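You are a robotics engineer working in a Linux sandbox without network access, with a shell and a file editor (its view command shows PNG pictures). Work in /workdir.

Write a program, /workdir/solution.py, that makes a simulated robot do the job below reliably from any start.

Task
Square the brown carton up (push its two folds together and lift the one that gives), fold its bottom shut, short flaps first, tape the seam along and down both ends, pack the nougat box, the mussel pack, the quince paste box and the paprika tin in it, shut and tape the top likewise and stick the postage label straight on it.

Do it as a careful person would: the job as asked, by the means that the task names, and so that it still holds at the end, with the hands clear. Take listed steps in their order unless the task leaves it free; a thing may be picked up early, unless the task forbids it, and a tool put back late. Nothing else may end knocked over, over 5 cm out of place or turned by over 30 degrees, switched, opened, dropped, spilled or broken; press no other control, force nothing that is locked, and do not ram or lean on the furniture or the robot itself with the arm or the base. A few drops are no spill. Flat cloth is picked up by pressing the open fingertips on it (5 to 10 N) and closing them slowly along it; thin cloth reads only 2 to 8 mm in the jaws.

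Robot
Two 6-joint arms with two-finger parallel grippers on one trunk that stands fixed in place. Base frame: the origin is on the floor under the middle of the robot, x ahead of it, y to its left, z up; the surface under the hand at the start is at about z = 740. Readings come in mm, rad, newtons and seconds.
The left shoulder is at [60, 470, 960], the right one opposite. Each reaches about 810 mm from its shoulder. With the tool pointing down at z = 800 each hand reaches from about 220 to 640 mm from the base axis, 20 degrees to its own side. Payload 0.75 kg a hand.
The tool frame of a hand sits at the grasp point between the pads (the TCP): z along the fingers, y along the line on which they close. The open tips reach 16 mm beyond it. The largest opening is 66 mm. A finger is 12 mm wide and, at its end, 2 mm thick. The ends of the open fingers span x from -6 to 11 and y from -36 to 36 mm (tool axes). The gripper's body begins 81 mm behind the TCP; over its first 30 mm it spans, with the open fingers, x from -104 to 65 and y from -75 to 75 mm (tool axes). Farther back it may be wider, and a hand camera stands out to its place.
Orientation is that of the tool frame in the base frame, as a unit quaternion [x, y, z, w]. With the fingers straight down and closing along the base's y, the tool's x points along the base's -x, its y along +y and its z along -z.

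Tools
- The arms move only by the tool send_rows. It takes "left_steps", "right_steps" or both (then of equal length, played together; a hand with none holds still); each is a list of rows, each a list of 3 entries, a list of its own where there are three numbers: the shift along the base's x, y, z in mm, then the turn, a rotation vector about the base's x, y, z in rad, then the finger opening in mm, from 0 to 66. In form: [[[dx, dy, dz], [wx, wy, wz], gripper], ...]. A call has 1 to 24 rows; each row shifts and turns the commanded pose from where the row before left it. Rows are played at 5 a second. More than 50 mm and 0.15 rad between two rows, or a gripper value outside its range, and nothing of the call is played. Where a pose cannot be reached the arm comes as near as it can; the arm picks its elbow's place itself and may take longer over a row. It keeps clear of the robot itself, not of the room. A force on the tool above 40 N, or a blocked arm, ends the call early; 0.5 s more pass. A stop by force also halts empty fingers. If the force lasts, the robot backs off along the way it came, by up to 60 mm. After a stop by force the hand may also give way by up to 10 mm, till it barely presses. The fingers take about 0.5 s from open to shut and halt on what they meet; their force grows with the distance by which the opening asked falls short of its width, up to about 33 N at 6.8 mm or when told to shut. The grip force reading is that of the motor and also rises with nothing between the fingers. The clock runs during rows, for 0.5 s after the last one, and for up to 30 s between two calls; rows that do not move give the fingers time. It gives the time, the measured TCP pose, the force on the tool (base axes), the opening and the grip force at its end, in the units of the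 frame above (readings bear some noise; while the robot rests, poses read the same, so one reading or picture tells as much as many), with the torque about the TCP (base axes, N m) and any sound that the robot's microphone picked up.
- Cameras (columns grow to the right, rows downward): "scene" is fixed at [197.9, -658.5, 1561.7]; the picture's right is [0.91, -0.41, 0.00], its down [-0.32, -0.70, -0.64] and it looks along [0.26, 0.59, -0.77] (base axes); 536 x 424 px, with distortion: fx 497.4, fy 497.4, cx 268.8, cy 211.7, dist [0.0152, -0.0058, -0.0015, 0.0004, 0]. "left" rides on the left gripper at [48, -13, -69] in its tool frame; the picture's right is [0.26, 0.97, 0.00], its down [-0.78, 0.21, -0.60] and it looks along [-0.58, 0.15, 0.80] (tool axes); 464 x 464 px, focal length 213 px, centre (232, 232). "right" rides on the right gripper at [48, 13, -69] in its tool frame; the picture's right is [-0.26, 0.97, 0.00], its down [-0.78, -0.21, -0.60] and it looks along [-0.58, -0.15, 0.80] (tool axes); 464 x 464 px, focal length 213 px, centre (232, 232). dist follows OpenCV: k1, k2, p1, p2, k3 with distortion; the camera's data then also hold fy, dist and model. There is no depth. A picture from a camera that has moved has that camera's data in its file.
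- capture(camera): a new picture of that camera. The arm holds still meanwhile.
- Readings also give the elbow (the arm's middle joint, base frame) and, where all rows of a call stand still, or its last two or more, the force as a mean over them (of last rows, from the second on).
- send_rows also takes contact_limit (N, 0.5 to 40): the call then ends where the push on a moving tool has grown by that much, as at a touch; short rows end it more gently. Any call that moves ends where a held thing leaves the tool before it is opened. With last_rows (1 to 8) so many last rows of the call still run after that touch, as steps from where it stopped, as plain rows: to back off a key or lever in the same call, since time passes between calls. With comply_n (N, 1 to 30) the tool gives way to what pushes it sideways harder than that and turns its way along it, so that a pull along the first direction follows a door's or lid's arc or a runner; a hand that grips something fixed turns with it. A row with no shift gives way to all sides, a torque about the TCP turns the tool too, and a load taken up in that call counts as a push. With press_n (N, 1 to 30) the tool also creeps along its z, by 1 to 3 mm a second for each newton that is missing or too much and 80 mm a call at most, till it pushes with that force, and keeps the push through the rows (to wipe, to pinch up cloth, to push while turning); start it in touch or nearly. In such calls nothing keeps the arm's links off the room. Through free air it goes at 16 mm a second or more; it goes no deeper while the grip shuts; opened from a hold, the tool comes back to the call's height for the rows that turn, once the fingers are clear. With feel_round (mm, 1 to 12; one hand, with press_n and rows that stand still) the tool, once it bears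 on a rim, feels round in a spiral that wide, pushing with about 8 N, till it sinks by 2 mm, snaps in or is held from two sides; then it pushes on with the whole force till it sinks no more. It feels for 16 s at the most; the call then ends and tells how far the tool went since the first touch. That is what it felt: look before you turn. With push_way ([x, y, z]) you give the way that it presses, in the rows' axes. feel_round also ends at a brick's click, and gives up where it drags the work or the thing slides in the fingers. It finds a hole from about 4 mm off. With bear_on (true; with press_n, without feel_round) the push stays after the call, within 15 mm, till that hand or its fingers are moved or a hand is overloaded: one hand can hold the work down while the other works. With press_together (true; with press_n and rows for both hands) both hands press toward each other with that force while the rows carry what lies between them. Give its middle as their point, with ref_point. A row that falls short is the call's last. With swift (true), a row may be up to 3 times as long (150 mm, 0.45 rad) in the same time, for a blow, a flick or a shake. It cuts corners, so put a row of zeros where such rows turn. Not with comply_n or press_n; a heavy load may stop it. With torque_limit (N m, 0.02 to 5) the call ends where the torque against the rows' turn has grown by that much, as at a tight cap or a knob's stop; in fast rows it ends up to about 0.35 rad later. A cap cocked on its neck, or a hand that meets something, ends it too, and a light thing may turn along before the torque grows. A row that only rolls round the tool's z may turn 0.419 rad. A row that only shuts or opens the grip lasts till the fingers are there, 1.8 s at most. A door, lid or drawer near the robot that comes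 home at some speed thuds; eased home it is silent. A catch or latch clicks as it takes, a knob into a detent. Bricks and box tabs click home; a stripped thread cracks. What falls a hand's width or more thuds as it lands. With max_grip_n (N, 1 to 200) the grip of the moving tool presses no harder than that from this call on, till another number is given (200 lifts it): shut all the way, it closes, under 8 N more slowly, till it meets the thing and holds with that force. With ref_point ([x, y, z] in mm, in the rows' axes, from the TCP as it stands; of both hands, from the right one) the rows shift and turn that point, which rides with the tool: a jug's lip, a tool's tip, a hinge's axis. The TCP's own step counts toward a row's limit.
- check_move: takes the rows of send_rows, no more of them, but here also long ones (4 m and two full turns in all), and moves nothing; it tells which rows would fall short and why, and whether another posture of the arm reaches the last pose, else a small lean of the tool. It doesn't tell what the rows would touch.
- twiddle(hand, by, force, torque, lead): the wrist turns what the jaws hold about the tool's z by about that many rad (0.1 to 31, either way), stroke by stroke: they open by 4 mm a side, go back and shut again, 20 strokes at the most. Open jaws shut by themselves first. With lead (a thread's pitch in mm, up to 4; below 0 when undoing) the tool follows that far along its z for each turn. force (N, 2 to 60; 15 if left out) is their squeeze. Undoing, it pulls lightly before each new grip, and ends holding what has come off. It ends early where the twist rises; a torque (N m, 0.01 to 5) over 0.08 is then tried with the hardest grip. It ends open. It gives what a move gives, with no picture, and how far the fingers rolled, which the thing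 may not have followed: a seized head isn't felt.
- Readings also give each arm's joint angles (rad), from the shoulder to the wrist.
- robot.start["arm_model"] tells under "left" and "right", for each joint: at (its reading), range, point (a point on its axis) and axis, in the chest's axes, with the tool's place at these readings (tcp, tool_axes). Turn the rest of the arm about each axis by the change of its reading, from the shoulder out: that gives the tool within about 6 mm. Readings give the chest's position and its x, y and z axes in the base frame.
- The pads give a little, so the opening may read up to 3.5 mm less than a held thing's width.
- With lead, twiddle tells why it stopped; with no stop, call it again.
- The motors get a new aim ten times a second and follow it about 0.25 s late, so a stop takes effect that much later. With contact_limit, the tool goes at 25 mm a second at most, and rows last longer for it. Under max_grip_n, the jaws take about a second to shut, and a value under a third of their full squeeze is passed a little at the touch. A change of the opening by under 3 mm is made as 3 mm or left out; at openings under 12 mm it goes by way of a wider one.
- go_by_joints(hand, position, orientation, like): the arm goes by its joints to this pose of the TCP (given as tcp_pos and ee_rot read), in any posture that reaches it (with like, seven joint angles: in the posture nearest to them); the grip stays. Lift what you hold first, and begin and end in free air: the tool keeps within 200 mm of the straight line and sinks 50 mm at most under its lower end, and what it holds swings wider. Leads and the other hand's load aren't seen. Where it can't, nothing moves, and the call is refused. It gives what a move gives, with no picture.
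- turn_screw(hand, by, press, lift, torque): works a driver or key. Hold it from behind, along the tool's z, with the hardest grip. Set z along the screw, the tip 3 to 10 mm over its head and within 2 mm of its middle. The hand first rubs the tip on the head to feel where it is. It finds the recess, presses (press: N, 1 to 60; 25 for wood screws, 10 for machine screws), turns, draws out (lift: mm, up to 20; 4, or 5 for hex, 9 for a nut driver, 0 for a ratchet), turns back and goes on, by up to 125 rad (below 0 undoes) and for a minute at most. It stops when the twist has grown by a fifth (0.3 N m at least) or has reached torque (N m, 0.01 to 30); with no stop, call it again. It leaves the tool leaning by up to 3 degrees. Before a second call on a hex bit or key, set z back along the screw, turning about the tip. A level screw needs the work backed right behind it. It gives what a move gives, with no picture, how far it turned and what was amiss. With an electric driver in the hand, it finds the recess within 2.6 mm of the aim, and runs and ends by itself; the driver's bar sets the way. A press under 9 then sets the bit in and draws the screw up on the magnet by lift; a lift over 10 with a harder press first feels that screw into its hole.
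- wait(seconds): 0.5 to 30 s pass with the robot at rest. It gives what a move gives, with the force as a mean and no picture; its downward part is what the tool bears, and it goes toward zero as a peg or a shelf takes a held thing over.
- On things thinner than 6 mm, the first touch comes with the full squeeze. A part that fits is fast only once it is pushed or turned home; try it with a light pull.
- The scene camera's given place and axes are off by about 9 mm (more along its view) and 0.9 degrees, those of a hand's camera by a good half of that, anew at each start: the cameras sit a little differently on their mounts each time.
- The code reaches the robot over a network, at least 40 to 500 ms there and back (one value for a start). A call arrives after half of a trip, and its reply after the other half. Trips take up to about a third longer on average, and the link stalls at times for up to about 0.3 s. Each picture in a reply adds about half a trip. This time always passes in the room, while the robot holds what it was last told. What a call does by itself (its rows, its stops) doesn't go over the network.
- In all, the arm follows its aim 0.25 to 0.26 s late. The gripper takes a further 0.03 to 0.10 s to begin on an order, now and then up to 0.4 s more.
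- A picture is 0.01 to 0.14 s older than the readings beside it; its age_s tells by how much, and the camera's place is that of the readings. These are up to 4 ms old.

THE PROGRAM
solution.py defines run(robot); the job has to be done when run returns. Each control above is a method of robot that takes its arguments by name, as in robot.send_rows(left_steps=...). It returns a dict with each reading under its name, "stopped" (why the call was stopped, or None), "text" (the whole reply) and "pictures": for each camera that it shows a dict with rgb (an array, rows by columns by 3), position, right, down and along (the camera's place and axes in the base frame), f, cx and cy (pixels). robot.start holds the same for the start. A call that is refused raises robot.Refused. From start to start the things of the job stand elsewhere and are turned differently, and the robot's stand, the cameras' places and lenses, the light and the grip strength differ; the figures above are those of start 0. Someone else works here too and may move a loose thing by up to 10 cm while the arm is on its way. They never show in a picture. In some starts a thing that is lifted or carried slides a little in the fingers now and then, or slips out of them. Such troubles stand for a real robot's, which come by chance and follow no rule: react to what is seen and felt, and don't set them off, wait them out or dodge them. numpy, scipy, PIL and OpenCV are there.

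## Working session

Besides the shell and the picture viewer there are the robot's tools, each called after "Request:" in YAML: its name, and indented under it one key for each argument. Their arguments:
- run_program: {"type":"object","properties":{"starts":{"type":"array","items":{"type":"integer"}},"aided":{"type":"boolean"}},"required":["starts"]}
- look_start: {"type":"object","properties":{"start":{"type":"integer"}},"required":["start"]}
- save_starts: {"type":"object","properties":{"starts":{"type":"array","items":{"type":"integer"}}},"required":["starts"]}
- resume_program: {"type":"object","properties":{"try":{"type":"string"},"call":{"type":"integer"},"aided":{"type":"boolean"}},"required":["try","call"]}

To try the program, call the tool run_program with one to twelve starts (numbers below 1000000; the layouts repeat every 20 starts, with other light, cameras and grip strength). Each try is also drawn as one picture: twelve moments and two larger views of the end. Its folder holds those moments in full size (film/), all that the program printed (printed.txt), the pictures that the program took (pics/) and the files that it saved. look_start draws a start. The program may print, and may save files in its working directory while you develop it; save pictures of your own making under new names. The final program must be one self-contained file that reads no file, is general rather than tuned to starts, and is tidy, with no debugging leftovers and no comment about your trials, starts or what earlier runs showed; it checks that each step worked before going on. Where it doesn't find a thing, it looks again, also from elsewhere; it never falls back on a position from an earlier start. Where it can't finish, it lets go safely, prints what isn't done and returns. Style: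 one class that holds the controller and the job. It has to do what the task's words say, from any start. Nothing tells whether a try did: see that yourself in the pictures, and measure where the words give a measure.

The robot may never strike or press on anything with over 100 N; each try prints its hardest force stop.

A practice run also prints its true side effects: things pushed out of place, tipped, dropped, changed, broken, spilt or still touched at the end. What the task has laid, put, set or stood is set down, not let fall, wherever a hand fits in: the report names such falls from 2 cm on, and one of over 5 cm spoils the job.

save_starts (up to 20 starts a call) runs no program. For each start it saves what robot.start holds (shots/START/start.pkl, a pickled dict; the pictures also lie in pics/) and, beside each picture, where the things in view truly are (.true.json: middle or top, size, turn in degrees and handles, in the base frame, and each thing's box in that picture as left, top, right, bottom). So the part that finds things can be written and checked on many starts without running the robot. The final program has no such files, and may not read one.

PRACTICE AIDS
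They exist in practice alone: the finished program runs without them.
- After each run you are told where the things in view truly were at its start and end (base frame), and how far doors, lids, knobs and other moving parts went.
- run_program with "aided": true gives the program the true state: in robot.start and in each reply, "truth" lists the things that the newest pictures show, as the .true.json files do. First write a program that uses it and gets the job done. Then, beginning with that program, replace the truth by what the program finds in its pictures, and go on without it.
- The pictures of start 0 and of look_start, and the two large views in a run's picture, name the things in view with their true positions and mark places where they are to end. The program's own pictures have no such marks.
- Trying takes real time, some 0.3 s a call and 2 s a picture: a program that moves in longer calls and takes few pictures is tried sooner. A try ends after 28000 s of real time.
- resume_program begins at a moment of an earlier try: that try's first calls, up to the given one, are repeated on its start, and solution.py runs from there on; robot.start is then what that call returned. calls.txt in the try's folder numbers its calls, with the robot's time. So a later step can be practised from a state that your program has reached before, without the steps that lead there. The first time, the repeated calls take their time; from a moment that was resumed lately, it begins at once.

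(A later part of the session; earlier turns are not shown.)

```bash
cd /workdir && cat src/30_eyes.py src/40_places.py
```

```text
    # ------------------------------------------------------------------ looking

    def view(self, camera, picture):
        """A picture with its camera's data, and with the parts that show the robot's arms marked."""
        focal, centre = vec(picture["f"], picture.get("fy", picture["f"])), vec(picture["cx"], picture["cy"])
        pos, rot = vec(*picture["position"]), np.column_stack([picture[axis] for axis in ("right", "down", "along")])
        view = Record(camera=camera, rgb=picture["rgb"], focal=focal, centre=centre, mount=(pos, rot))
        inside = np.ones(view.rgb.shape[:2], np.float32)
        if "dist" in picture:
            lens = np.array([[focal[0], 0, centre[0]], [0, focal[1], centre[1]], [0, 0, 1]]), vec(*picture["dist"])
            view.rgb, inside = cv2.undistort(view.rgb, *lens), cv2.erode(cv2.undistort(inside, *lens), np.ones((7, 7)))
        if camera in SIDE:
            tool_pos, tool_rot = self.read_pose(camera)
            view.mount, view.joints = ((pos - tool_pos) @ tool_rot, tool_rot.T @ rot), self.reading(camera)
        view.pos, view.rot = true_camera(view, self.errors[camera])
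        balls = []
        for hand in SIDE:
            centres, radii, _ = self.balls(hand, self.joints(hand), self.gap(hand))
            upper_arm = np.linspace(shoulder(hand), links(hand, self.joints(hand))[0], 8)
            balls += [np.column_stack([centres, 1.05 * radii + 3]), np.insert(upper_arm, 3, 55, axis=1)]
        balls = np.vstack(balls)
        view.clear = open_sight(view, balls[:, :3], balls[:, 3]) * (inside > 0.99)
        return self.develop(view) if self.white else view

    def develop(self, view):
        view.pos, view.rot = true_camera(view, self.errors[view.camera])
        white, gain = self.white[view.camera]
        view.tone = (tones(view.rgb) - white) * gain
        view.edges = edge_fields(view)
        return view

    def snapshot(self, camera):
        return self.view(camera, self.call("capture", camera=camera)["pictures"][camera])

    def camera_poses(self, hand, eye, rot):
        """The tool poses that put a hand's camera at places."""
        rot = rot @ self.mount[hand][1].T
        return eye - rot @ self.mount[hand][0], rot

    def peek(self, hand, target, azimuth, elevation=55.0, distance=300.0):
        """Takes a picture of target from about that side of it and that far off."""
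        aside, higher, roll = grid([-40, -20, 0, 20, 40], [-12, 0, 12, 24], np.arange(0, 360, 30))
        ways = tilted(np.maximum(90 - elevation - higher, 5), azimuth + aside + 180)
        rot = frame(ways, x=np.cross(ways, Z)) @ spin(Z, roll) @ spin(-X, 16)
        pos, rot = self.camera_poses(hand, target - distance * ways, rot)
        stroke = self.choose(hand, pos[:, None], rot[:, None], np.abs(aside) / 30 + np.abs(higher) / 15, 40, 15)
        self.begin(stroke, busy=self.pushing())
        return self.snapshot(hand)

    def look(self, target, attempt=0, hands=SIDE, distance=300.0):
        """Pictures of a place from the hands that are free and can get there, and from the scene camera."""
        views = []
        for hand in hands:
            if hand not in self.held and not self.push[hand].any():
                azimuth = 180 + SIDE[hand] * (55, 100, 20)[attempt % 3]
                try:
                    views.append(self.peek(hand, target, azimuth, (55, 62, 70)[attempt % 3], distance))
                except RuntimeError:
                    continue
        return views + [self.snapshot("scene")]

    def survey(self):
        """Looks all over the table, and learns from the pictures how the joints and the cameras are off."""
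        self.world["unknown table"] = box((600, 0, TABLE + 40), (2000, 2400, 170))
        self.world["unknown back"] = box((800, 0, TABLE + 110), (400, 2400, 330))
        for hand in SIDE:
            self.mount[hand] = self.view(hand, self.robot.start["pictures"][hand]).mount
            self.by_joints(hand, self.joints(hand))
        self.rest("right")
        views = []
        for hand in SIDE:
            for *eye, x, y, roll in SURVEY[hand]:
                rot = frame(vec(x, y, TABLE) - eye, y=-X) @ spin(Z, roll)
                self.travel(hand, inverse(hand, *self.camera_poses(hand, vec(*eye), rot)))
                views.append(self.snapshot(hand))
            self.rest(hand)
        views.append(self.snapshot("scene"))
        self.errors = calibrate(views, matches(views))
        self.offset = {hand: self.errors[hand][:6] for hand in SIDE}
        self.white = {camera: colour_cast([v for v in views if v.camera == camera]) for camera in CAMERAS}
        del self.world["unknown table"], self.world["unknown back"]
        self.map_table([self.develop(view) for view in views])

    def map_table(self, views):
        """Finds everything on the table."""
        def find(shape, low, high, z, yaws, tries=4):
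            return search(shape, views, low, high, self.table + z, np.arange(*yaws), tries)

        shapes = {name: solid(*GOODS[name]) for name in GOODS}
        fits = {name: find(shape, (180, -250), (720, 500), TRAY, (0, 180, 15)) for name, shape in shapes.items()}
        heights = [refine(shapes[name], fit.place, views, True, 1).place[2] - TRAY for name, fit in fits.items()]
        shapes["label"], shapes["gun"] = label_shape(), gun_shape()
        fits["label"] = find(shapes["label"], (180, -250), (720, 500), TRAY + FEEDER[2], (0, 360, 12))
        heights += [refine(shapes["label"], fits["label"].place, views, True, 1).place[2] - TRAY - FEEDER[2]] * 2
        fits["gun"] = find(shapes["gun"], (250, -850), (680, -250), TRAY + 29, (0, 360, 10))
        self.table = np.median(heights)
        self.world["table"] = box((600, 0, self.table - 50), (2000, 2400, 100))
        for name, fit in fits.items():
            fit = refine(shapes[name], fit.place + (self.table - TABLE) * vec(0, 0, 1, 0), views, first=1)
            self.note(name, shapes[name], fit.place)
        middle = np.mean([self.things[name].place[:2] for name in (*GOODS, "label")], 0)
        for name, size, near in (("board of goods", (235, 330, TRAY), middle),
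                                 ("board of gun", (330, 160, TRAY), self.things["gun"].place[:2])):
            place = find(tray_shape(size), near - 60, near + 60, 0, (0, 180, 6), 8).place
            self.world[name] = box(place[:3] + TRAY / 2 * Z, size, spin(Z, place[3]))
        basin = find(tray_shape((220, 300, 70), "yellow"), (600, -600), (950, 500), 0, (-30, 30, 6))
        if basin.edge > 0.25:
            for name, size in (("basin", (225, 305, 75)), ("basin cloth", (170, 200, 120))):
                self.world[name] = box(basin.place[:3] + size[2] / 2 * Z, size, spin(Z, basin.place[3]))
        leaflet = find(leaflet_shape(), (480, -600), (850, 300), 0, (-30, 30, 5))
        if leaflet.edge > 0.3:
            self.world["leaflet"] = leaflet_box(leaflet.place)
        self.table_edge = find(table_edge_shape(), (100, -200), (400, -199), 0, (0, 1)).place[0]
        self.place_flat(find(flat_shape(), (250, -550), (680, 150), 0, (0, 360, 6)))

    def note(self, name, shape, place):
        """Records where a thing is."""
        self.things[name] = Record(shape=shape, place=place)
        pos, rot = place[:3], spin(Z, place[3])
        if name == "gun":
            self.world.update(gun_boxes(pos, rot))
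        elif name == "label":
            self.world["label"] = box(pos, (*LABEL, 1), rot)
            if pos[2] < self.table + TRAY + FEEDER[2] + 8:
                self.world["feeder"] = box(pos + rot @ vec(26, 0, -FEEDER[2] / 2), FEEDER, rot)
        else:
            b = shape.boxes[0]
            self.world[name] = box(pos + rot @ b.centre, 2 * b.half, rot @ b.rot)

    def on_board(self, points, names=("goods",)):
        """How far points lie within the rim of a board, seen from above."""
        boards = [self.world["board of " + name] for name in names]
        return -np.min([box_distance(changed(b, half=b.half + 1000 * Z), points) for b in boards], 0)

    def grounded(self, name, place):
        """A thing's place, with the height of what it lies on there."""
        if name == "label":
            return place
        raised = self.within(place) or self.on_board(place[:3], BOARDS) > 0
        return vec(*place[:2], self.table + TRAY * raised + 29 * (name == "gun"), place[3])

    def within(self, place):
        """Whether a place lies, seen from above, within the standing carton's walls."""
        off = np.abs((place[:3] - self.carton.pos) @ self.carton.rot[:, ::2])
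        return self.carton.rot[2, 1] > 0.9 and (off < (LENGTH / 2, WIDTH / 2)).all()

    def fit_fallen(self, name, views, near):
        """Finds one of the goods near a point: on any of its sides, lying free or on other things."""
        rough = [search(shape, views, near - 190, near + 190, self.table + height, np.arange(0, 180, 12))
                 for shape in sides_up(*GOODS[name]) for height in (TRAY, 35, 75)]
        free = best_of(refine(fit.shape, self.grounded(name, fit.place), views) for fit in rough)
        if len(views) < 2:
            return free
        rough.sort(key=lambda fit: -fit.score)
        perched = best_of(fit_leaning(fit, GOODS[name][1], views) for fit in rough[:2])
        return best_of([free, changed(perched, score=perched.score - 0.08)])

    def spot(self, name, views, fell_at=None):
        """Finds a thing again in some views, where it was or not far off; gives how far it has moved, or None."""
        def doubtful(fit, edge):
            return fit.edge < edge or (fit.colour < 0.1 and (fit.edge < 0.58 or norm(fit.place[:2] - thing.place[:2]) > 12))

        thing = self.things[name]
        fit = refine(thing.shape, thing.place, views)
        if doubtful(fit, 0.5) and name in GOODS and fell_at is not None:
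            fit = best_of([fit, self.fit_fallen(name, views, fell_at[:2])])
        elif doubtful(fit, 0.5):
            near, span = (thing.place[:2], 130) if fell_at is None else (fell_at[:2], 190)
            other = search(thing.shape, views, near - span, near + span, thing.place[2], np.arange(0, 360, 12))
            fit = best_of([fit, refine(thing.shape, self.grounded(name, other.place), views)])
        if doubtful(fit, 0.38) or fit.score < 0.55:
            return None
        self.note(name, fit.shape, fit.place)
        return norm(fit.place[:2] - thing.place[:2]) + abs(wrap(fit.place[3] - thing.place[3], 180))

    def find_again(self, name, fell_at=None):
        """Looks for a thing from one side after another until it is found."""
        views = []
        for attempt in range(4):
            near = self.things[name].place[:3] if fell_at is None else vec(*fell_at[:2], self.table)
            views += self.look(near, attempt, distance=300 + 30 * attempt)
            if self.spot(name, views, near if attempt else fell_at) is not None:
                return
        raise RuntimeError(f"the {name} is not to be found")

    def imagine(self, carton):
        self.world.update(carton_boxes(carton))
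        for name, b in self.inside.items():
            self.world["carton with " + name] = box(carton.pos + carton.rot @ b.centre, 2 * b.half, carton.rot @ b.rot)

    def believe(self, carton):
        self.carton = carton
        self.imagine(carton)

    def place_flat(self, fit):
        self.believe(Record(pos=fit.place[:3] + BOARD * Z, rot=spin(Z, fit.place[3]), angle=0.0, flaps=np.zeros((2, 4))))

    def see_flat(self):
        """Finds the carton while it lies flat; tells whether it does."""
        near, views = self.carton.pos[:2], []
        for attempt in range(2):
            views += self.look(vec(*near, self.table), attempt, distance=340)
            yaws = heading(self.carton.rot[:, 0]) + np.arange(-48, 49, 6)
            fit = search(flat_shape(), views, near - 130, near + 130, self.table, yaws)
            if fit.edge > 0.42 and fit.colour > 0.2:
                self.place_flat(fit)
                return True
        return False

    def see_carton(self, hands=SIDE, **freedom):
        """Finds the carton, which should be much as it is thought to be."""
        self.believe(set_on(self.carton, self.table))
        views = []
        for attempt, (reach, swing) in enumerate(((64 if len(self.taped) > 1 else 24, 12), (72, 28))):
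            views += self.look(self.carton.pos + 30 * Z, attempt, hands, 320)
            carton = self.match_carton([self.carton], views, reach=reach, swing=swing, **freedom)
            if carton.score > (LIKELY if attempt else SURE):
                self.believe(carton)
                return carton
        raise RuntimeError("the carton is not as it should be")

    def check_carton(self, views):
        """Raises an error if the views show the carton elsewhere than it is thought to be.

        Where a closer look has just put the carton back at the same place, that counts.
        """
        def differ(one, other):
            return norm(carton_points(one) - carton_points(other)).mean() > 9

        carton = self.match_carton([self.carton], views, reach=0, swing=0)
        if carton.score < LIKELY and (self.doubted is None or differ(self.doubted, self.carton)):
            other = self.match_carton([self.carton], views, reach=104, swing=20)
            carton = other if other.score > carton.score + 0.1 else carton
        if carton.score > SURE and differ(carton, self.carton):
            self.doubted = self.carton
            self.believe(carton)
            raise RuntimeError("the carton has moved")

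    def see_anyhow(self, before, *midway):
        """Finds the carton when it may be as it should be after a step, as it was midway or before, or have fallen."""
        guesses = [self.carton, *midway] + [before] * (before is not self.carton)
        if any(guess.angle < 60 and abs(guess.rot[2, 1]) < 0.5 for guess in guesses) and self.see_flat():
            return
        guesses = [set_on(changed(guess, angle=max(guess.angle, 45.0)), self.table) for guess in guesses]
        fallen = [set_on(way, self.table) for way in tipped(guesses[-1])]
        freedom = dict(loose={BOTTOM, TOP} - self.taped, shear=20 * (before.flaps[BOTTOM].max() < 60))
        self.world["carton somewhere"] = box(before.pos, (300, 300, 2 * (self.table + 250 - before.pos[2])))
        views = []
        try:
            for attempt, (reach, swing) in enumerate(((48, 12), (96, 28), (136, 44))):
                views += self.look(before.pos * [1, 1, 0] + (self.table + 100) * Z, attempt, distance=360)
                best = self.match_carton(guesses, views, reach=reach, swing=swing, **freedom)
                if attempt and best.score < SURE:
                    other = self.match_carton(fallen, views, reach=reach, swing=swing)
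                    best = other if other.score > best.score + 0.04 else best
                if best.score > (SURE, SURE, LIKELY)[attempt]:
                    self.believe(best)
                    return
        finally:
            del self.world["carton somewhere"]
        raise RuntimeError("the carton is not to be found")

    def match_carton(self, guesses, views, **freedom):
        """The best fit near any of the guesses; of several, one counts more or less as the bottom's tape shows on it."""
        fits = [fit_carton(guess, views, **freedom) for guess in guesses]
        if len(fits) > 1 and BOTTOM in self.sealed:
            fits = [changed(fit, score=fit.score + 0.08 * np.sum(np.array(tape_shares(fit, BOTTOM, views)) - 0.5)) for fit in fits]
        return best_of(fits)
    # ------------------------------------------------------------------ finding room for the carton

    def room_for(self, points):
        """How far sets of points stay from the other things, and from hanging too far over the table's edge."""
        room = np.where(points[..., 2] < self.table + 15, points[..., 0] - self.table_edge + 40, 100)
        for name, b in self.world.items():
            if not name.startswith(("carton", "table")):
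                room = np.minimum(room, box_distance(b, points))
        return room.min(-1)

    def strain(self, plan, carton):
        """How hard it would be to carry out a plan with the carton there."""
        room = self.room_for(carton_points(carton))
        self.imagine(carton)
        try:
            return sum(stroke.strain for stroke in plan(carton)) + 0.2 * max(25 - room, 0) if room > -3 else np.inf
        except RuntimeError:
            return np.inf
        finally:
            self.imagine(self.carton)

    def best_place(self, plan, usual, spread):
        """The carton at the place (x, y, yaw) that suits a plan best, here or about the usual one, and the strain there."""
        points = carton_points(put_at(self.carton, 0, 0, 0))
        here = vec(*self.carton.pos[:2], usual[2] + wrap(heading(self.carton.rot[:, 0]) - usual[2], 180))
        best, least, spread = here, self.strain(plan, self.carton), vec(*spread)
        for turn_of_search in range(12):
            wide = np.isinf(least) or not turn_of_search
            places = self.rng.normal(size=(900, 3)) * spread * np.linspace(0, 1, 900)[:, None] ** 0.25
            places += np.array([usual, usual, here] * 300) if wide else best
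            room = self.room_for(placed(points, np.insert(places, 2, 0, axis=1)))
            for place in places[room > 3][:40 if wide else 16]:
                strain = self.strain(plan, put_at(self.carton, *place))
                if strain < least:
                    best, least = place, strain
            self.dare(np.isinf(least) and turn_of_search > 5)
            spread = spread * (1 if np.isinf(least) else 0.6)
            if spread[1] < 8:
                break
        if np.isinf(least):
            raise RuntimeError("there is no room to work on the carton")
        return best, least

    def bring(self, plan, move, usual, spread=(35, 60, 10), slack=2.5):
        """Moves the carton until it stands well for a plan."""
        place, least = self.best_place(plan, usual, spread)
        for attempt in range(7):
            if self.strain(plan, self.carton) < least + slack + attempt:
                return
            self.attempt(move, put_at(self.carton, *place))

    def reach_toward(self, plan, target):
        """Plans to move the carton to a target, or else as near as it can go; gives where to, and the strokes."""
        def to_go(carton):
            return norm(carton.pos - target.pos) + 150 * norm(rotvec(carton.rot @ target.rot.T))

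        def room(carton):
            return min(self.room_for(carton_points(on_the_way(self.carton, carton, part))) for part in (0.25, 0.5, 0.75, 1))

        stops = [on_the_way(self.carton, target, part) for part in (1, 0.75, 0.5, 0.3)]
        stops += [put_at(stop, *vec(*stop.pos[:2], heading(stop.rot[:, 0])) + self.rng.normal(size=3) * (25, 25, 5))
                  for stop in stops * 12]
        least = min(room(self.carton), 2) - 2
        for there in sorted(stops, key=to_go):
            if to_go(there) < 0.85 * to_go(self.carton) and room(there) > least:
                with suppress(RuntimeError):
                    return there, plan(self.carton, there)
        raise RuntimeError("the carton cannot be moved there")

    def plan_drag(self, carton, target, hands=SIDE):
        """A fingertip of each hand presses on top of the carton; the right one alone can shift it, but not turn it."""
        strokes, tops = [], [top_spots(on_the_way(carton, target, part)) for part in (0, 0, 0, 1 / 3, 2 / 3, 1, 1)]
        off = tops[0] - tops[0].mean(0)
        cost = (norm(off).max() - norm(off)) / 60 if len(hands) > 1 else norm(off)
        for hand in hands:
            rot, tilt, _, _ = tool_options([5, 18, 28, 37, 46], heading(carton.pos - shoulder(hand)) + np.arange(-80, 81, 20))
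            i, k = grid(np.arange(len(rot)), np.arange(len(off)))
            pos = np.stack([touching(top[k] + z * Z, Z, rot[i]) for top, z in zip(tops, (50, 8, 0, 0, 0, 0, 60))], 1)
            strokes.append(self.choose(hand, pos, rot[i, None], tilt[i] / 15 + cost[k], 15, opening=0,
                                       touch=("table", "carton", "board"), beside=strokes and strokes[0]))
            taken = off[k[strokes[-1].index]]
            cost = np.where(norm(off - taken) > 100, norm(off + taken) / 50, np.inf)
        return strokes

    def drag(self, target):
        """Slides the flat or the shut carton over the table under the fingertips.

        The left fingers lean far and hold poorly, so step by step the carton is turned about them and then shifted.
        """
        try:
            there, strokes = self.reach_toward(self.plan_drag, target)
        except RuntimeError:
            there, strokes = self.reach_toward(lambda *ends: self.plan_drag(*ends, ["right"]),
                                               changed(target, rot=self.carton.rot))
        hands = [stroke.hand for stroke in strokes]
        self.set_about(*strokes)
        self.trace(strokes, [1])
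        self.settle(*hands)
        self.trace(strokes, [2], 3, pushes=dict.fromkeys(hands, -(11 if self.inside else 5) * Z))
        self.glide({s.hand: [(s.pos[j] + strokes[0].pos[i] - strokes[0].pos[j], s.rot[j]) for j in (3, 4, 5) for i in (j - 1, j)]
                    for s in strokes}, 8)
        self.believe(there)
        self.press(dict.fromkeys(hands, np.zeros(3)), 2)
        self.trace(strokes, [6])
        if there.angle < 20:
            self.see_anyhow(there)
        else:
            self.see_carton()

    def plan_carry(self, carton, target):
        end, poses, costs = upper_end(carton), [], []
        side, skew, roll = grid([-40, -20, 0, 20, 40], [-45, -30, -15, 0, 15, 30, 45], [0, 180])
        for index in (FRONT, BACK):
            path = []
            for part, lift, back in ((0, 0, 40), (0, 0, 0), (0, 6, 0), (0.33, 6, 0), (0.67, 6, 0), (1, 6, 0), (1, 0, 0),
                                     (1, 0, 45)):
                f = flap(on_the_way(carton, target, part), end, index)
                rot = astride(f, skew, roll)
                pos = f.hinge + f.way * (FLAP - 12) + f.out * BOARD / 2 + np.outer(side, f.along)
                path.append((pos + lift * Z - back * rot[..., 2], rot))
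            poses.append(stacked(path))
            costs.append(crowding("right", *path[1], carton) + np.abs(skew) / 30 + np.abs(side) / 30)
        pos, rot = map(np.concatenate, zip(*poses))
        return self.choose("right", pos, rot, np.concatenate(costs), opening=36, ignore=("carton",))

    def carry(self, target):
        """Moves the open carton by one of its long flaps."""
        there, stroke = self.reach_toward(self.plan_carry, target)
        self.set_about(stroke)
        self.trace([stroke], [1], 15)
        self.pinch_flap()
        self.trace([stroke], range(2, 7), 15)
        self.believe(there)
        self.set_grip("right", 36)
        self.trace([stroke], [7])
        self.see_carton(loose=[upper_end(there)], shear=10 * (there.flaps[BOTTOM].max() < 60))
```

```bash
cd /workdir && cat src/50_square.py src/15_carton.py
```

```text
    # ------------------------------------------------------------------ squaring the carton up

    def plan_open(self, flat):
        """The left tips stop one fold and later its wall; a tip of the right hand pushes the other fold and lifts it."""
        along, across, _ = flat.rot.T
        fold = flat.pos * [1, 1, 0] + self.table * Z - ((LENGTH + WIDTH) / 2 + 10) * along
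        tilt, aside, side, roll = grid([22, 24, 27], np.arange(-40, 41, 10), [-36, -18, 0, 18, 36], [0, 180])
        rot, raised = (frame(np.outer(np.tan(np.radians(lean)), along) + np.outer(np.tan(np.radians(aside)), across) - Z,
                             x=along) @ spin(Z, roll) for lean in (tilt, tilt * 0 + 33))
        left_side = np.outer(side, across)
        low = touching(fold + left_side, -along, rot) + touching(np.zeros(3), Z, rot) + rot @ TIP
        early, late, right_side, roll = grid([12, 18, 24], [25, 35, 45], [-36, 0, 36], [0, 180])
        left, right, cost = [], [], 0.0

        def off_boards(ahead, side):
            return np.where(self.on_board(fold + ahead * along + np.outer(side, across), BOARDS) < -10, 0, np.inf)

        def pad(ahead, height, part):
            tool = frame(tilted(early + part * (late - early), heading(-along)), y=along)
            point = fold + ahead * along + np.outer(right_side, across) + height * Z
            right.append((point - tool @ (TIP + OPEN / 2 * Y), tool @ spin(Z, roll)))

        for ahead, height in ((377, 45), (377, 0), (352, 0)):
            left.append((low + height * Z, rot))
            pad(ahead, height, 0)
        for angle, push, climb in ((13, 3, 0), (35, 3, 0), (55, 6, 0), (70, 6, 22), (85, 6, 42), (100, 6, 58), (85, 3, 58),
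                                   (70, 0, 58), (52, -4, 58)):
            carton = self.opened(flat, angle)
            w = wall(carton, LEFT)
            point = w.middle + left_side + BOARD * w.out + (WIDTH / 2 - climb) * w.along
            left.append((touching(point, w.out, raised), raised) if climb else (low, rot))
            cost = np.maximum(cost, crowding("left", *left[-1], carton))
            way = vec(LENGTH + WIDTH * np.cos(np.radians(angle)), WIDTH * np.sin(np.radians(angle)))
            pad(*(way - push * unit(way) - (0, 5)), np.clip((angle - 14) / 50, 0, 1))
        left.append((left[-1][0] + 70 * Z - 30 * along, raised))
        pad(LENGTH + 135, 185, 1)
        cost = cost + np.abs(tilt - 24) / 3 + np.abs(aside) / 15 + np.abs(side) / 30 + off_boards(0, side)
        right_cost = np.abs(early - 18) / 6 + np.abs(late - 35) / 15 + np.abs(right_side) / 30 + off_boards(377, right_side)
        limits = dict(want=12, least=0, touch=("table", "board"), ignore=("carton",))
        return [self.choose("left", *stacked(left), cost, opening=0, **limits),
                self.choose("right", *stacked(right), right_cost, **limits)]

    def opened(self, flat, angle=48.0):
        """The carton as it should lie once it is opened."""
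        back = 10 + WIDTH / 2 * (1 - np.cos(np.radians(angle)))
        return set_on(changed(flat, pos=flat.pos - back * flat.rot[:, 0], angle=angle), self.table)

    def buckle(self, strokes, along, height):
        """Squeezes the folds together, the right hand at a height, and lifts one; tells whether the carton gave."""
        def squeeze(force):
            return {"left": force * along - 8 * Z, "right": -force * along}

        def span():
            return norm(self.tip("left") - self.tip("right"))

        right = strokes[1]
        right.pos[:, 2] += height - right.pos[2, 2]
        self.trace(strokes, [1], pushes=squeeze(0))
        self.trace(strokes, [2], 4)
        for _ in range(3):
            short = height - self.pose("right")[0][2]
            if abs(short) > 0.8:
                right.pos[:, 2] += short * (1 if short > 0 else 0.5)
                self.trace(strokes, [2, 2])
        self.press(squeeze(6))
        flat = span()
        for marks, force in (([3], 12), ([3] * 6, 22), ([4], 5)):
            self.trace(strokes, marks, 6.5, pushes=squeeze(force))
            if self.pose("left")[0][2] > strokes[0].pos[2, 2] + 4.5:
                raise RuntimeError("the left tips went over the fold")
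        if span() < flat - 8:
            return True
        self.trace(strokes, [2], 10, pushes=squeeze(0))
        return False

    def open_up(self):
        flat, strokes = self.carton, self.plan_open(self.carton)
        right, along = strokes[1], flat.rot[:, 0]
        self.set_about(*strokes)
        self.point["right"] = TIP + OPEN / 2 * Y * np.sign(along @ right.rot[1] @ Y)
        self.glide({s.hand: [(s.pos[1] + 8 * Z, s.rot[1])] for s in strokes}, 7)
        self.touch_down()
        for stroke in strokes:
            stroke.pos[:, 2] += self.pose(stroke.hand)[0][2] - stroke.pos[1, 2]
        self.fold_heights = np.roll(self.fold_heights, 1)
        if not any(self.buckle(strokes, along, height) for height in right.pos[1, 2] + self.fold_heights):
            raise RuntimeError("the carton did not open")
        self.trace(strokes, [5], 7, pushes={"left": -8 * Z, "right": np.zeros(3)})
        if norm(self.pose("right")[0] - right.pos[5]) > 16:
            raise RuntimeError("the carton did not open far")
        self.trace(strokes, [6], 7, pushes={"left": np.zeros(3)})
        self.trace(strokes, [7, 8], 7)
        self.call("wait", seconds=3)
        self.trace(strokes, range(9, 12), 7)
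        self.believe(self.opened(flat))
        self.trace(strokes, [12])
        self.point["right"] = TIP
        if self.see_carton(shear=30).angle < 25:
            raise RuntimeError("the carton fell flat again")

    def plan_shove(self, lying, target):
        """The open fingers push the lying carton on by the edge of its upper flap, in line with its middle."""
        f, move = flap(lying, BOTTOM, BACK), target.pos - lying.pos
        edge = f.hinge + FLAP * f.way
        edge += f.along * ((lying.pos + move * ((edge - lying.pos) @ f.way) / (move @ f.way) - edge) @ f.along)
        tilt, roll = grid(np.arange(-20, 41, 10), [0, 180])
        rot = frame(tilted(tilt, heading(f.way)), y=f.along) @ spin(Z, roll)
        pos = edge + np.outer(10 + tilt / 10, f.way) - 14 * Z - rot @ TIP
        path = [(pos + off * f.way + part * move + above * Z, rot)
                for off, part, above in ((8, 0, 60), (8, 0, 0), (0, 1, 0), (12, 1, 0), (12, 1, 60))]
        return [self.choose("right", *stacked(path), np.abs(tilt) / 20 + crowding("right", pos, rot, lying), opening=50,
                            ignore=("carton",))]

    def shove(self, target):
        stroke, = self.plan_shove(self.carton, target)
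        self.set_about(stroke)
        self.trace([stroke], [1, 2, 3], 10)
        self.believe(target)
        self.trace([stroke], [4])
        self.see_carton(shear=10)

    def way_to_stand(self, lying, shoves):
        """The least strain of standing the carton up, and the one of some shoves (how far, how much aside) that it takes."""
        best = Record(strain=self.strain(self.plan_stand, lying), target=None)
        for far, veer in shoves:
            if best.strain > 5:
                target = pushed_on(lying, far, veer)
                strain = self.strain(lambda there: self.plan_shove(lying, there) + self.plan_stand(there), target) + 2
                best = Record(strain=strain, target=target) if strain < best.strain else best
        return best

    def plan_stand(self, lying):
        """The right hand lifts the upper flap of the near end until the carton stands on its far end."""
        along, target = lying.rot[:, 0], self.stood(lying)
        far = flap(target, TOP, FRONT)
        pivot = far.hinge + FLAP * far.way
        side, skew, bend, roll = grid([-60, -30, 0, 30], np.arange(-75, 76, 15), np.arange(0, 41, 10), [0, 180])
        start = turned(target, spin(along, 90), pivot)

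        def pinch(carton, bend):
            f = flap(carton, BOTTOM, BACK, 0)
            rot = spin(f.along, bend)
            return (f.hinge + rot @ (f.way * (FLAP - 10) + f.out * BOARD / 2) + np.outer(side, f.along),
                    rot @ astride(f, skew, roll))

        pos, rot = pinch(lying, 0 * bend)[0], pinch(lying, bend)[1]
        path = [(pos - 45 * rot[..., 2], rot), (pos, rot), pinch(lying, bend)]
        for angle in (15, 30, 45, 60, 75, 90):
            carton = turned(target, spin(along, 90 - angle), pivot)
            carton.pos = carton.pos + (lying.pos - start.pos) * max(1 - angle / 60, 0) + 10 * Z * (angle < 60)
            path.append(pinch(carton, bend * max(1 - angle / 45, 0)))
        path.append((path[-1][0] - 45 * path[-1][1][..., 2], path[-1][1]))
        cost = crowding("right", *path[1], lying) + crowding("right", *path[-2], target)
        beside = [carton_boxes(lying)[f"carton flap {BOTTOM}{index}"] for index in (RIGHT, LEFT)]
        cost += np.maximum(6 - room_from(beside, hand_balls("right", 44)[0], *path[1]), 0)
        cost += bend / 12 + 8 * (bend > 30) + np.abs(skew) / 50 + np.abs(side + 15) / 50
        return [self.choose("right", *stacked(path), cost, opening=44, ignore=("carton",))]

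    def stood(self, lying):
        carton = set_on(turned(lying, spin(lying.rot[:, 0], -90)), self.table)
        return changed(carton, pos=carton.pos + X * (np.clip(carton.pos[0], self.table_edge + 120, 420) - carton.pos[0]))

    def stand_up(self):
        stroke, = self.plan_stand(self.carton)
        self.set_about(stroke)
        self.trace([stroke], [1], 15)
        self.knead(stroke, 2, 14, 5)
        self.pinch_flap()
        self.trace([stroke], range(3, 9), 15)
        self.believe(self.stood(self.carton))
        self.set_grip("right", 36)
        self.trace([stroke], [9])
        self.see_carton(shear=30)

    def plan_bend(self, carton):
        """The right hand holds the back wall by its flap while the left one pushes the folds well past square."""
        angles = [carton.angle] * 2 + list(np.linspace(carton.angle, 150, 7)[1:]) + [115, 90, 72, 72]
        side, skew, roll = grid([-40, -20, 0, 20], [-30, -15, 0, 15, 30, 45], [0, 180])
        tilt, aside, left_roll = grid([40, 50, 60], [-30, -15, 0, 15, 30], [0, 180])
        right, left, right_cost, left_cost = [], [], 0.0, 0.0
        for j, angle in enumerate(angles):
            there, off = changed(carton, angle=angle), 45 * (j in (0, len(angles) - 1))
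            f = flap(there, BOTTOM, BACK, 0)
            rot = astride(f, skew, roll)
            right.append((f.hinge + f.way * (FLAP - 16) + f.out * BOARD / 2 + np.outer(side, f.along)
                          - off * rot[..., 2], rot))
            f = flap(there, BOTTOM, LEFT, 0)
            rot = frame(tilted(tilt, heading(carton.rot[:, 0] - f.out) + aside), x=-Z) @ spin(Z, left_roll)
            point = f.hinge + 35 * f.way + 36 * f.along + f.out * (BOARD + 10 * (j < 2 or j > 9)) + off * (Z + 0.4 * f.out)
            left.append((touching(point, f.out, rot), rot))
            if j in (1, 4, 7):
                right_cost = np.maximum(right_cost, crowding("right", *right[-1], there))
                left_cost = np.maximum(left_cost, crowding("left", *left[-1], there))
        right = self.choose("right", *stacked(right), right_cost + np.abs(skew - 10) / 30 + np.abs(side + 20) / 40,
                            opening=36, ignore=("carton",))
        left = self.choose("left", *stacked(left), left_cost + np.abs(tilt - 50) / 15 + np.abs(aside) / 30,
                           opening=0, ignore=("carton",), beside=right)
        return [right, left]

    def bend_square(self):
        strokes = self.plan_bend(self.carton)
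        self.set_about(*strokes)
        self.trace(strokes, [1], 15)
        self.pinch_flap()
        self.trace(strokes, range(2, 8), 8)
        self.call("wait", seconds=5)
        self.trace(strokes, range(8, 11), 10)
        self.believe(changed(self.carton, angle=76.0))
        self.set_grip("right", 36)
        self.trace(strokes, [11])
        self.see_carton(shear=20, loose=[BOTTOM])

    def square_up(self):
        def whole_plan(flat):
            return self.plan_open(flat) + [self.way_to_stand(pushed_on(self.opened(flat, 44.0), -10), [(100, -8)])]

        for _ in range(12):
            if self.carton.angle < 20 and self.carton.rot[2, 2] > 0.9:
                self.bring(whole_plan, self.drag, (420, -230, -75), (45, 70, 20))
                self.attempt(self.open_up)
            elif self.carton.rot[2, 1] > -0.9:
                target = self.way_to_stand(self.carton, itertools.product((50, 80, 110), (0, -10, 10))).target
                self.attempt(*(self.shove, target) if target else (self.stand_up,))
            elif self.carton.angle < 68:
                self.bring(self.plan_bend, self.carry, (*self.carton.pos[:2], heading(self.carton.rot[:, 0])))
                self.attempt(self.bend_square)
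            else:
                return
        raise RuntimeError("the carton does not stand square")

def tilted(tilt, azimuth):
    """The direction that leans from straight down by tilt toward azimuth (degrees)."""
    t, a = np.radians(np.broadcast_arrays(tilt, azimuth))
    return np.stack([np.sin(t) * np.cos(a), np.sin(t) * np.sin(a), -np.cos(t)], -1)


def grid(*axes):
    return [values.ravel() for values in np.meshgrid(*axes, indexing="ij")]


def changed(record, **changes):
    return Record(**{**vars(record), **changes})


def picked(record, which):
    """Some of the entries of a record of arrays."""
    return Record(**{key: values[which] for key, values in vars(record).items()})


def wall(carton, index):
    """A wall's inner middle, its direction round the carton, its outward normal and its length.

    The carton's x runs along the front wall and its y from the bottom to the top; its angle is
    that of the fold between the front and the left wall, near 0 when flat and 90 when square.
    """
    u, axis, n = carton.rot.T
    e = u * np.cos(np.radians(carton.angle)) + n * np.sin(np.radians(carton.angle))
    along, middle, length = [(u, -e * WIDTH, LENGTH), (e, u * LENGTH, WIDTH),
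                             (-u, e * WIDTH, LENGTH), (-e, -u * LENGTH, WIDTH)][index]
    return Record(middle=carton.pos + middle / 2, along=along, out=np.cross(axis, along), length=length)


def flap(carton, end, index, angle=None):
    """The root of a flap's inner face, the way from there to its edge and its outward normal, folded in by angle."""
    w, up = wall(carton, index), carton.rot[:, 1] * (2 * end - 1)
    angle = np.radians(carton.flaps[end, index] if angle is None else angle)
    way, out = up * np.cos(angle) - w.out * np.sin(angle), w.out * np.cos(angle) + up * np.sin(angle)
    return Record(hinge=w.middle + HINGE[index] * up + BOARD / 2 * (w.out - out), along=w.along, length=w.length - 4,
                  way=way, out=out)


def carton_boxes(carton):
    boxes = {}
    for index in range(4):
        w = wall(carton, index)
        boxes[f"carton wall {index}"] = box(w.middle + w.out * BOARD / 2, (w.length, 2 * HINGE[index], BOARD),
                                            frame(w.out, x=w.along))
        for end in (BOTTOM, TOP):
            f = flap(carton, end, index)
            boxes[f"carton flap {end}{index}"] = box(f.hinge + f.way * FLAP / 2 + f.out * BOARD / 2,
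                                                     (f.length, FLAP, BOARD), frame(f.out, x=f.along))
    return boxes


def carton_points(carton):
    """Points along the rims of a carton's panels."""
    rim = np.array([(x, y, 0) for x in np.linspace(-1, 1, 7) for y in (-1, 1)] + [(-1, 0, 0), (1, 0, 0)])
    return np.vstack([b.centre + rim * b.half @ b.rot.T for b in carton_boxes(carton).values()])


def turned(carton, rot, centre=None):
    """The carton turned about its middle, or about another point."""
    centre = carton.pos if centre is None else centre
    return changed(carton, pos=centre + rot @ (carton.pos - centre), rot=rot @ carton.rot)


def set_on(carton, height):
    """The carton with its lowest point at a height."""
    lowest = min(b.centre[2] - np.abs(b.rot[2]) @ b.half for b in carton_boxes(carton).values())
    return changed(carton, pos=carton.pos + (height - lowest) * Z)


def tipped(carton):
    """The ways in which a carton may lie once it has tipped over one of its lower edges."""
    ways = []
    for way in (sign * axis for axis in carton.rot.T if abs(axis[2]) < 0.5 for sign in (1, -1)):
        reach = ((carton_points(carton) - carton.pos) @ way).max()
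        edge = carton.pos * [1, 1, 0] + reach * way + carton_points(carton)[:, 2].min() * Z
        ways.append(turned(carton, spin(np.cross(Z, way), 90), edge))
    return ways


def put_at(carton, x, y, yaw):
    """The carton moved over the table, with its long walls along yaw or the reverse, whichever is nearer."""
    rot = spin(Z, wrap(yaw - heading(carton.rot[:, 0]), 180)) @ carton.rot
    return changed(carton, pos=vec(x, y, carton.pos[2]), rot=rot)


def pushed_on(carton, far, veer=0):
    return changed(carton, pos=carton.pos + far * spin(Z, veer) @ carton.rot[:, 1])


def on_the_way(start, end, part):
    return changed(turned(start, turn(part * rotvec(end.rot @ start.rot.T))), pos=start.pos + part * (end.pos - start.pos))


def folded(carton, end, angles):
    """The carton with some flaps of one end at other angles."""
    flaps = carton.flaps.copy()
    flaps[end, list(angles)] = list(angles.values())
    return changed(carton, flaps=flaps)


def upper_end(carton):
    return TOP if carton.rot[2, 1] > 0 else BOTTOM


def lid(carton):
    """The middle of a standing carton's upper face, the seam's way ahead, and the way to its left."""
    ahead = carton.rot[:, 0] * np.sign(carton.rot[0, 0])
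    return carton.pos + Z * (HINGE[FRONT] + BOARD / 2), ahead, np.cross(Z, ahead)


def top_spots(carton):
    """Places on the upper face of a flat or a shut carton that bear a fingertip."""
    up = np.argmax(np.abs(carton.rot[2]))
    half = vec(165, 108, BOARD) if carton.angle < 20 else vec(HALF_LONG, HINGE[FRONT] + BOARD / 2, HALF_WIDE)
    half[np.arange(3) != up] -= 20 * (carton.angle >= 20)
    parts = np.insert(np.column_stack(grid(*[np.linspace(-1, 1, 5)] * 2)), up, np.sign(carton.rot[2, up]), axis=1)
    return carton.pos + parts * half @ carton.rot.T


def long_sides(carton):
    """The long wall on each hand's side."""
    left = FRONT if wall(carton, FRONT).out @ lid(carton)[2] > 0 else BACK
    return {"left": left, "right": 2 - left}


def tool_options(tilts, azimuths, rolls=(0, 180)):
    """Tool rotations that lean toward azimuths, with the tilt, azimuth and roll of each."""
    tilt, azimuth, roll = grid(tilts, azimuths, rolls)
    return frame(tilted(tilt, azimuth), x=-Z) @ spin(Z, roll), tilt, azimuth, roll


def touching(point, normal, rot, gap=0.0):
    """The TCP where the fingertips touch a face at point."""
    corners = np.array([(x, y * (gap / 2 + 2), 0) for x in (-6, 7) for y in (-1, 1)])
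    return point - rot @ TIP + normal * np.max(-(normal @ rot) @ corners.T, -1)[..., None]


def room_from(boxes, balls, pos, rot):
    """How far balls of the tool stay from some boxes."""
    centres = pos[..., None, :] + balls[:, :3] @ np.swapaxes(rot, -1, -2)
    return np.min([(box_distance(b, centres) - balls[:, 3]).min(-1) for b in boxes], 0)


def crowding(hand, pos, rot, carton):
    """The cost of tool poses at which the hand, but for its fingers, comes near a carton."""
    room = room_from(carton_boxes(carton).values(), hand_balls(hand, 0)[1], pos, rot)
    return np.where(room > 2, np.maximum(12 - room, 0) / 4, np.inf)


def leaning_on(hand, rot, normal, gap):
    """The cost of tool rotations at which the hand comes near the plane of a wall that its fingertips touch."""
    body = hand_balls(hand, gap)[1]
    ahead = (touching(np.zeros(3), normal, rot, gap) @ normal)[..., None] + (normal @ rot) @ body[:, :3].T
    room = (ahead - body[:, 3]).min(-1)
    return np.where(room > 14, np.maximum(30 - room, 0) / 4, np.inf)


def on_flap(f, side, rot, reach=52.0):
    """The TCP where shut fingers meet a flap's outer (side 1) or inner face, with their tips or their flank."""
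    normal, fingers = side * f.out, rot[..., 2]
    slope = np.minimum(np.arctan2(-fingers @ normal, -fingers @ f.way) - np.radians(22), 0)[..., None]
    edge = f.hinge + f.out * BOARD * (side > 0) + FLAP * f.way
    return touching(edge - (FLAP - reach) * (f.way * np.cos(slope) + normal * np.sin(slope)), normal, rot)


def astride(f, skew, roll):
    """Tool rotations with the fingers on both sides of a flap, skewed in its plane."""
    skew = np.radians(skew)[:, None]
    return frame(f.along * np.sin(skew) - f.way * np.cos(skew), y=f.out) @ spin(Z, roll)


def box_grips(size, pitches, offsets, rolls=(0,), skews=(0,)):
    """Tool poses, in the axes of a box that stands on its origin, that take it by its long sides; and their cost.

    Fingers that come rolled or skewed turn the box as they shut: held is the pose that is likely afterward.
    """
    pitch, offset, roll, skew, flip = grid(pitches, offsets, rolls, skews, [0, 180])
    slope = np.radians(np.abs(roll))
    height = np.minimum(size[2] - max(13, size[2] / 3) + 6 * np.abs(np.sin(np.radians(pitch))),
                        size[2] - 7 - (size[1] / 2 + 8) * np.tan(slope))
    tips = np.outer(offset, X) + np.outer(height, Z)
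    rot, held = (spin(Z, flip + part * skew) @ spin(X, part * roll) @ spin(Y, pitch) @ frame(-Z, x=-X) for part in (1, 0.4))
    cost = np.abs(pitch) / 15 + np.abs(offset) / 12 + np.abs(roll) / 5 + np.abs(skew) / 6
    return picked(Record(pos=tips - rot @ TIP, rot=rot, held_pos=tips - held @ TIP, held_rot=held, cost=cost),
                  height > OPEN / 2 * np.sin(slope))


def gun_hold():
    """How the tool is turned in the gun's own axes while it holds the handle."""
    return frame(tilted(45, 0), x=X)


def gun_load():
    return np.vstack([fill(b, 20) for b in gun_boxes(-GUN_GRIP @ gun_hold(), gun_hold().T).values()])


def gun_pose(carton, along, above, lean):
    """The tool pose that has the gun's roller at a place over the seam, with the gun leaning back by lean."""
    top, ahead, left = lid(carton)
    rot = spin(-left, float(lean)) @ np.column_stack([-Z, ahead, -left])
    return top + along * ahead + above * Z + rot @ (GUN_GRIP - ROLLER), rot @ gun_hold()
```

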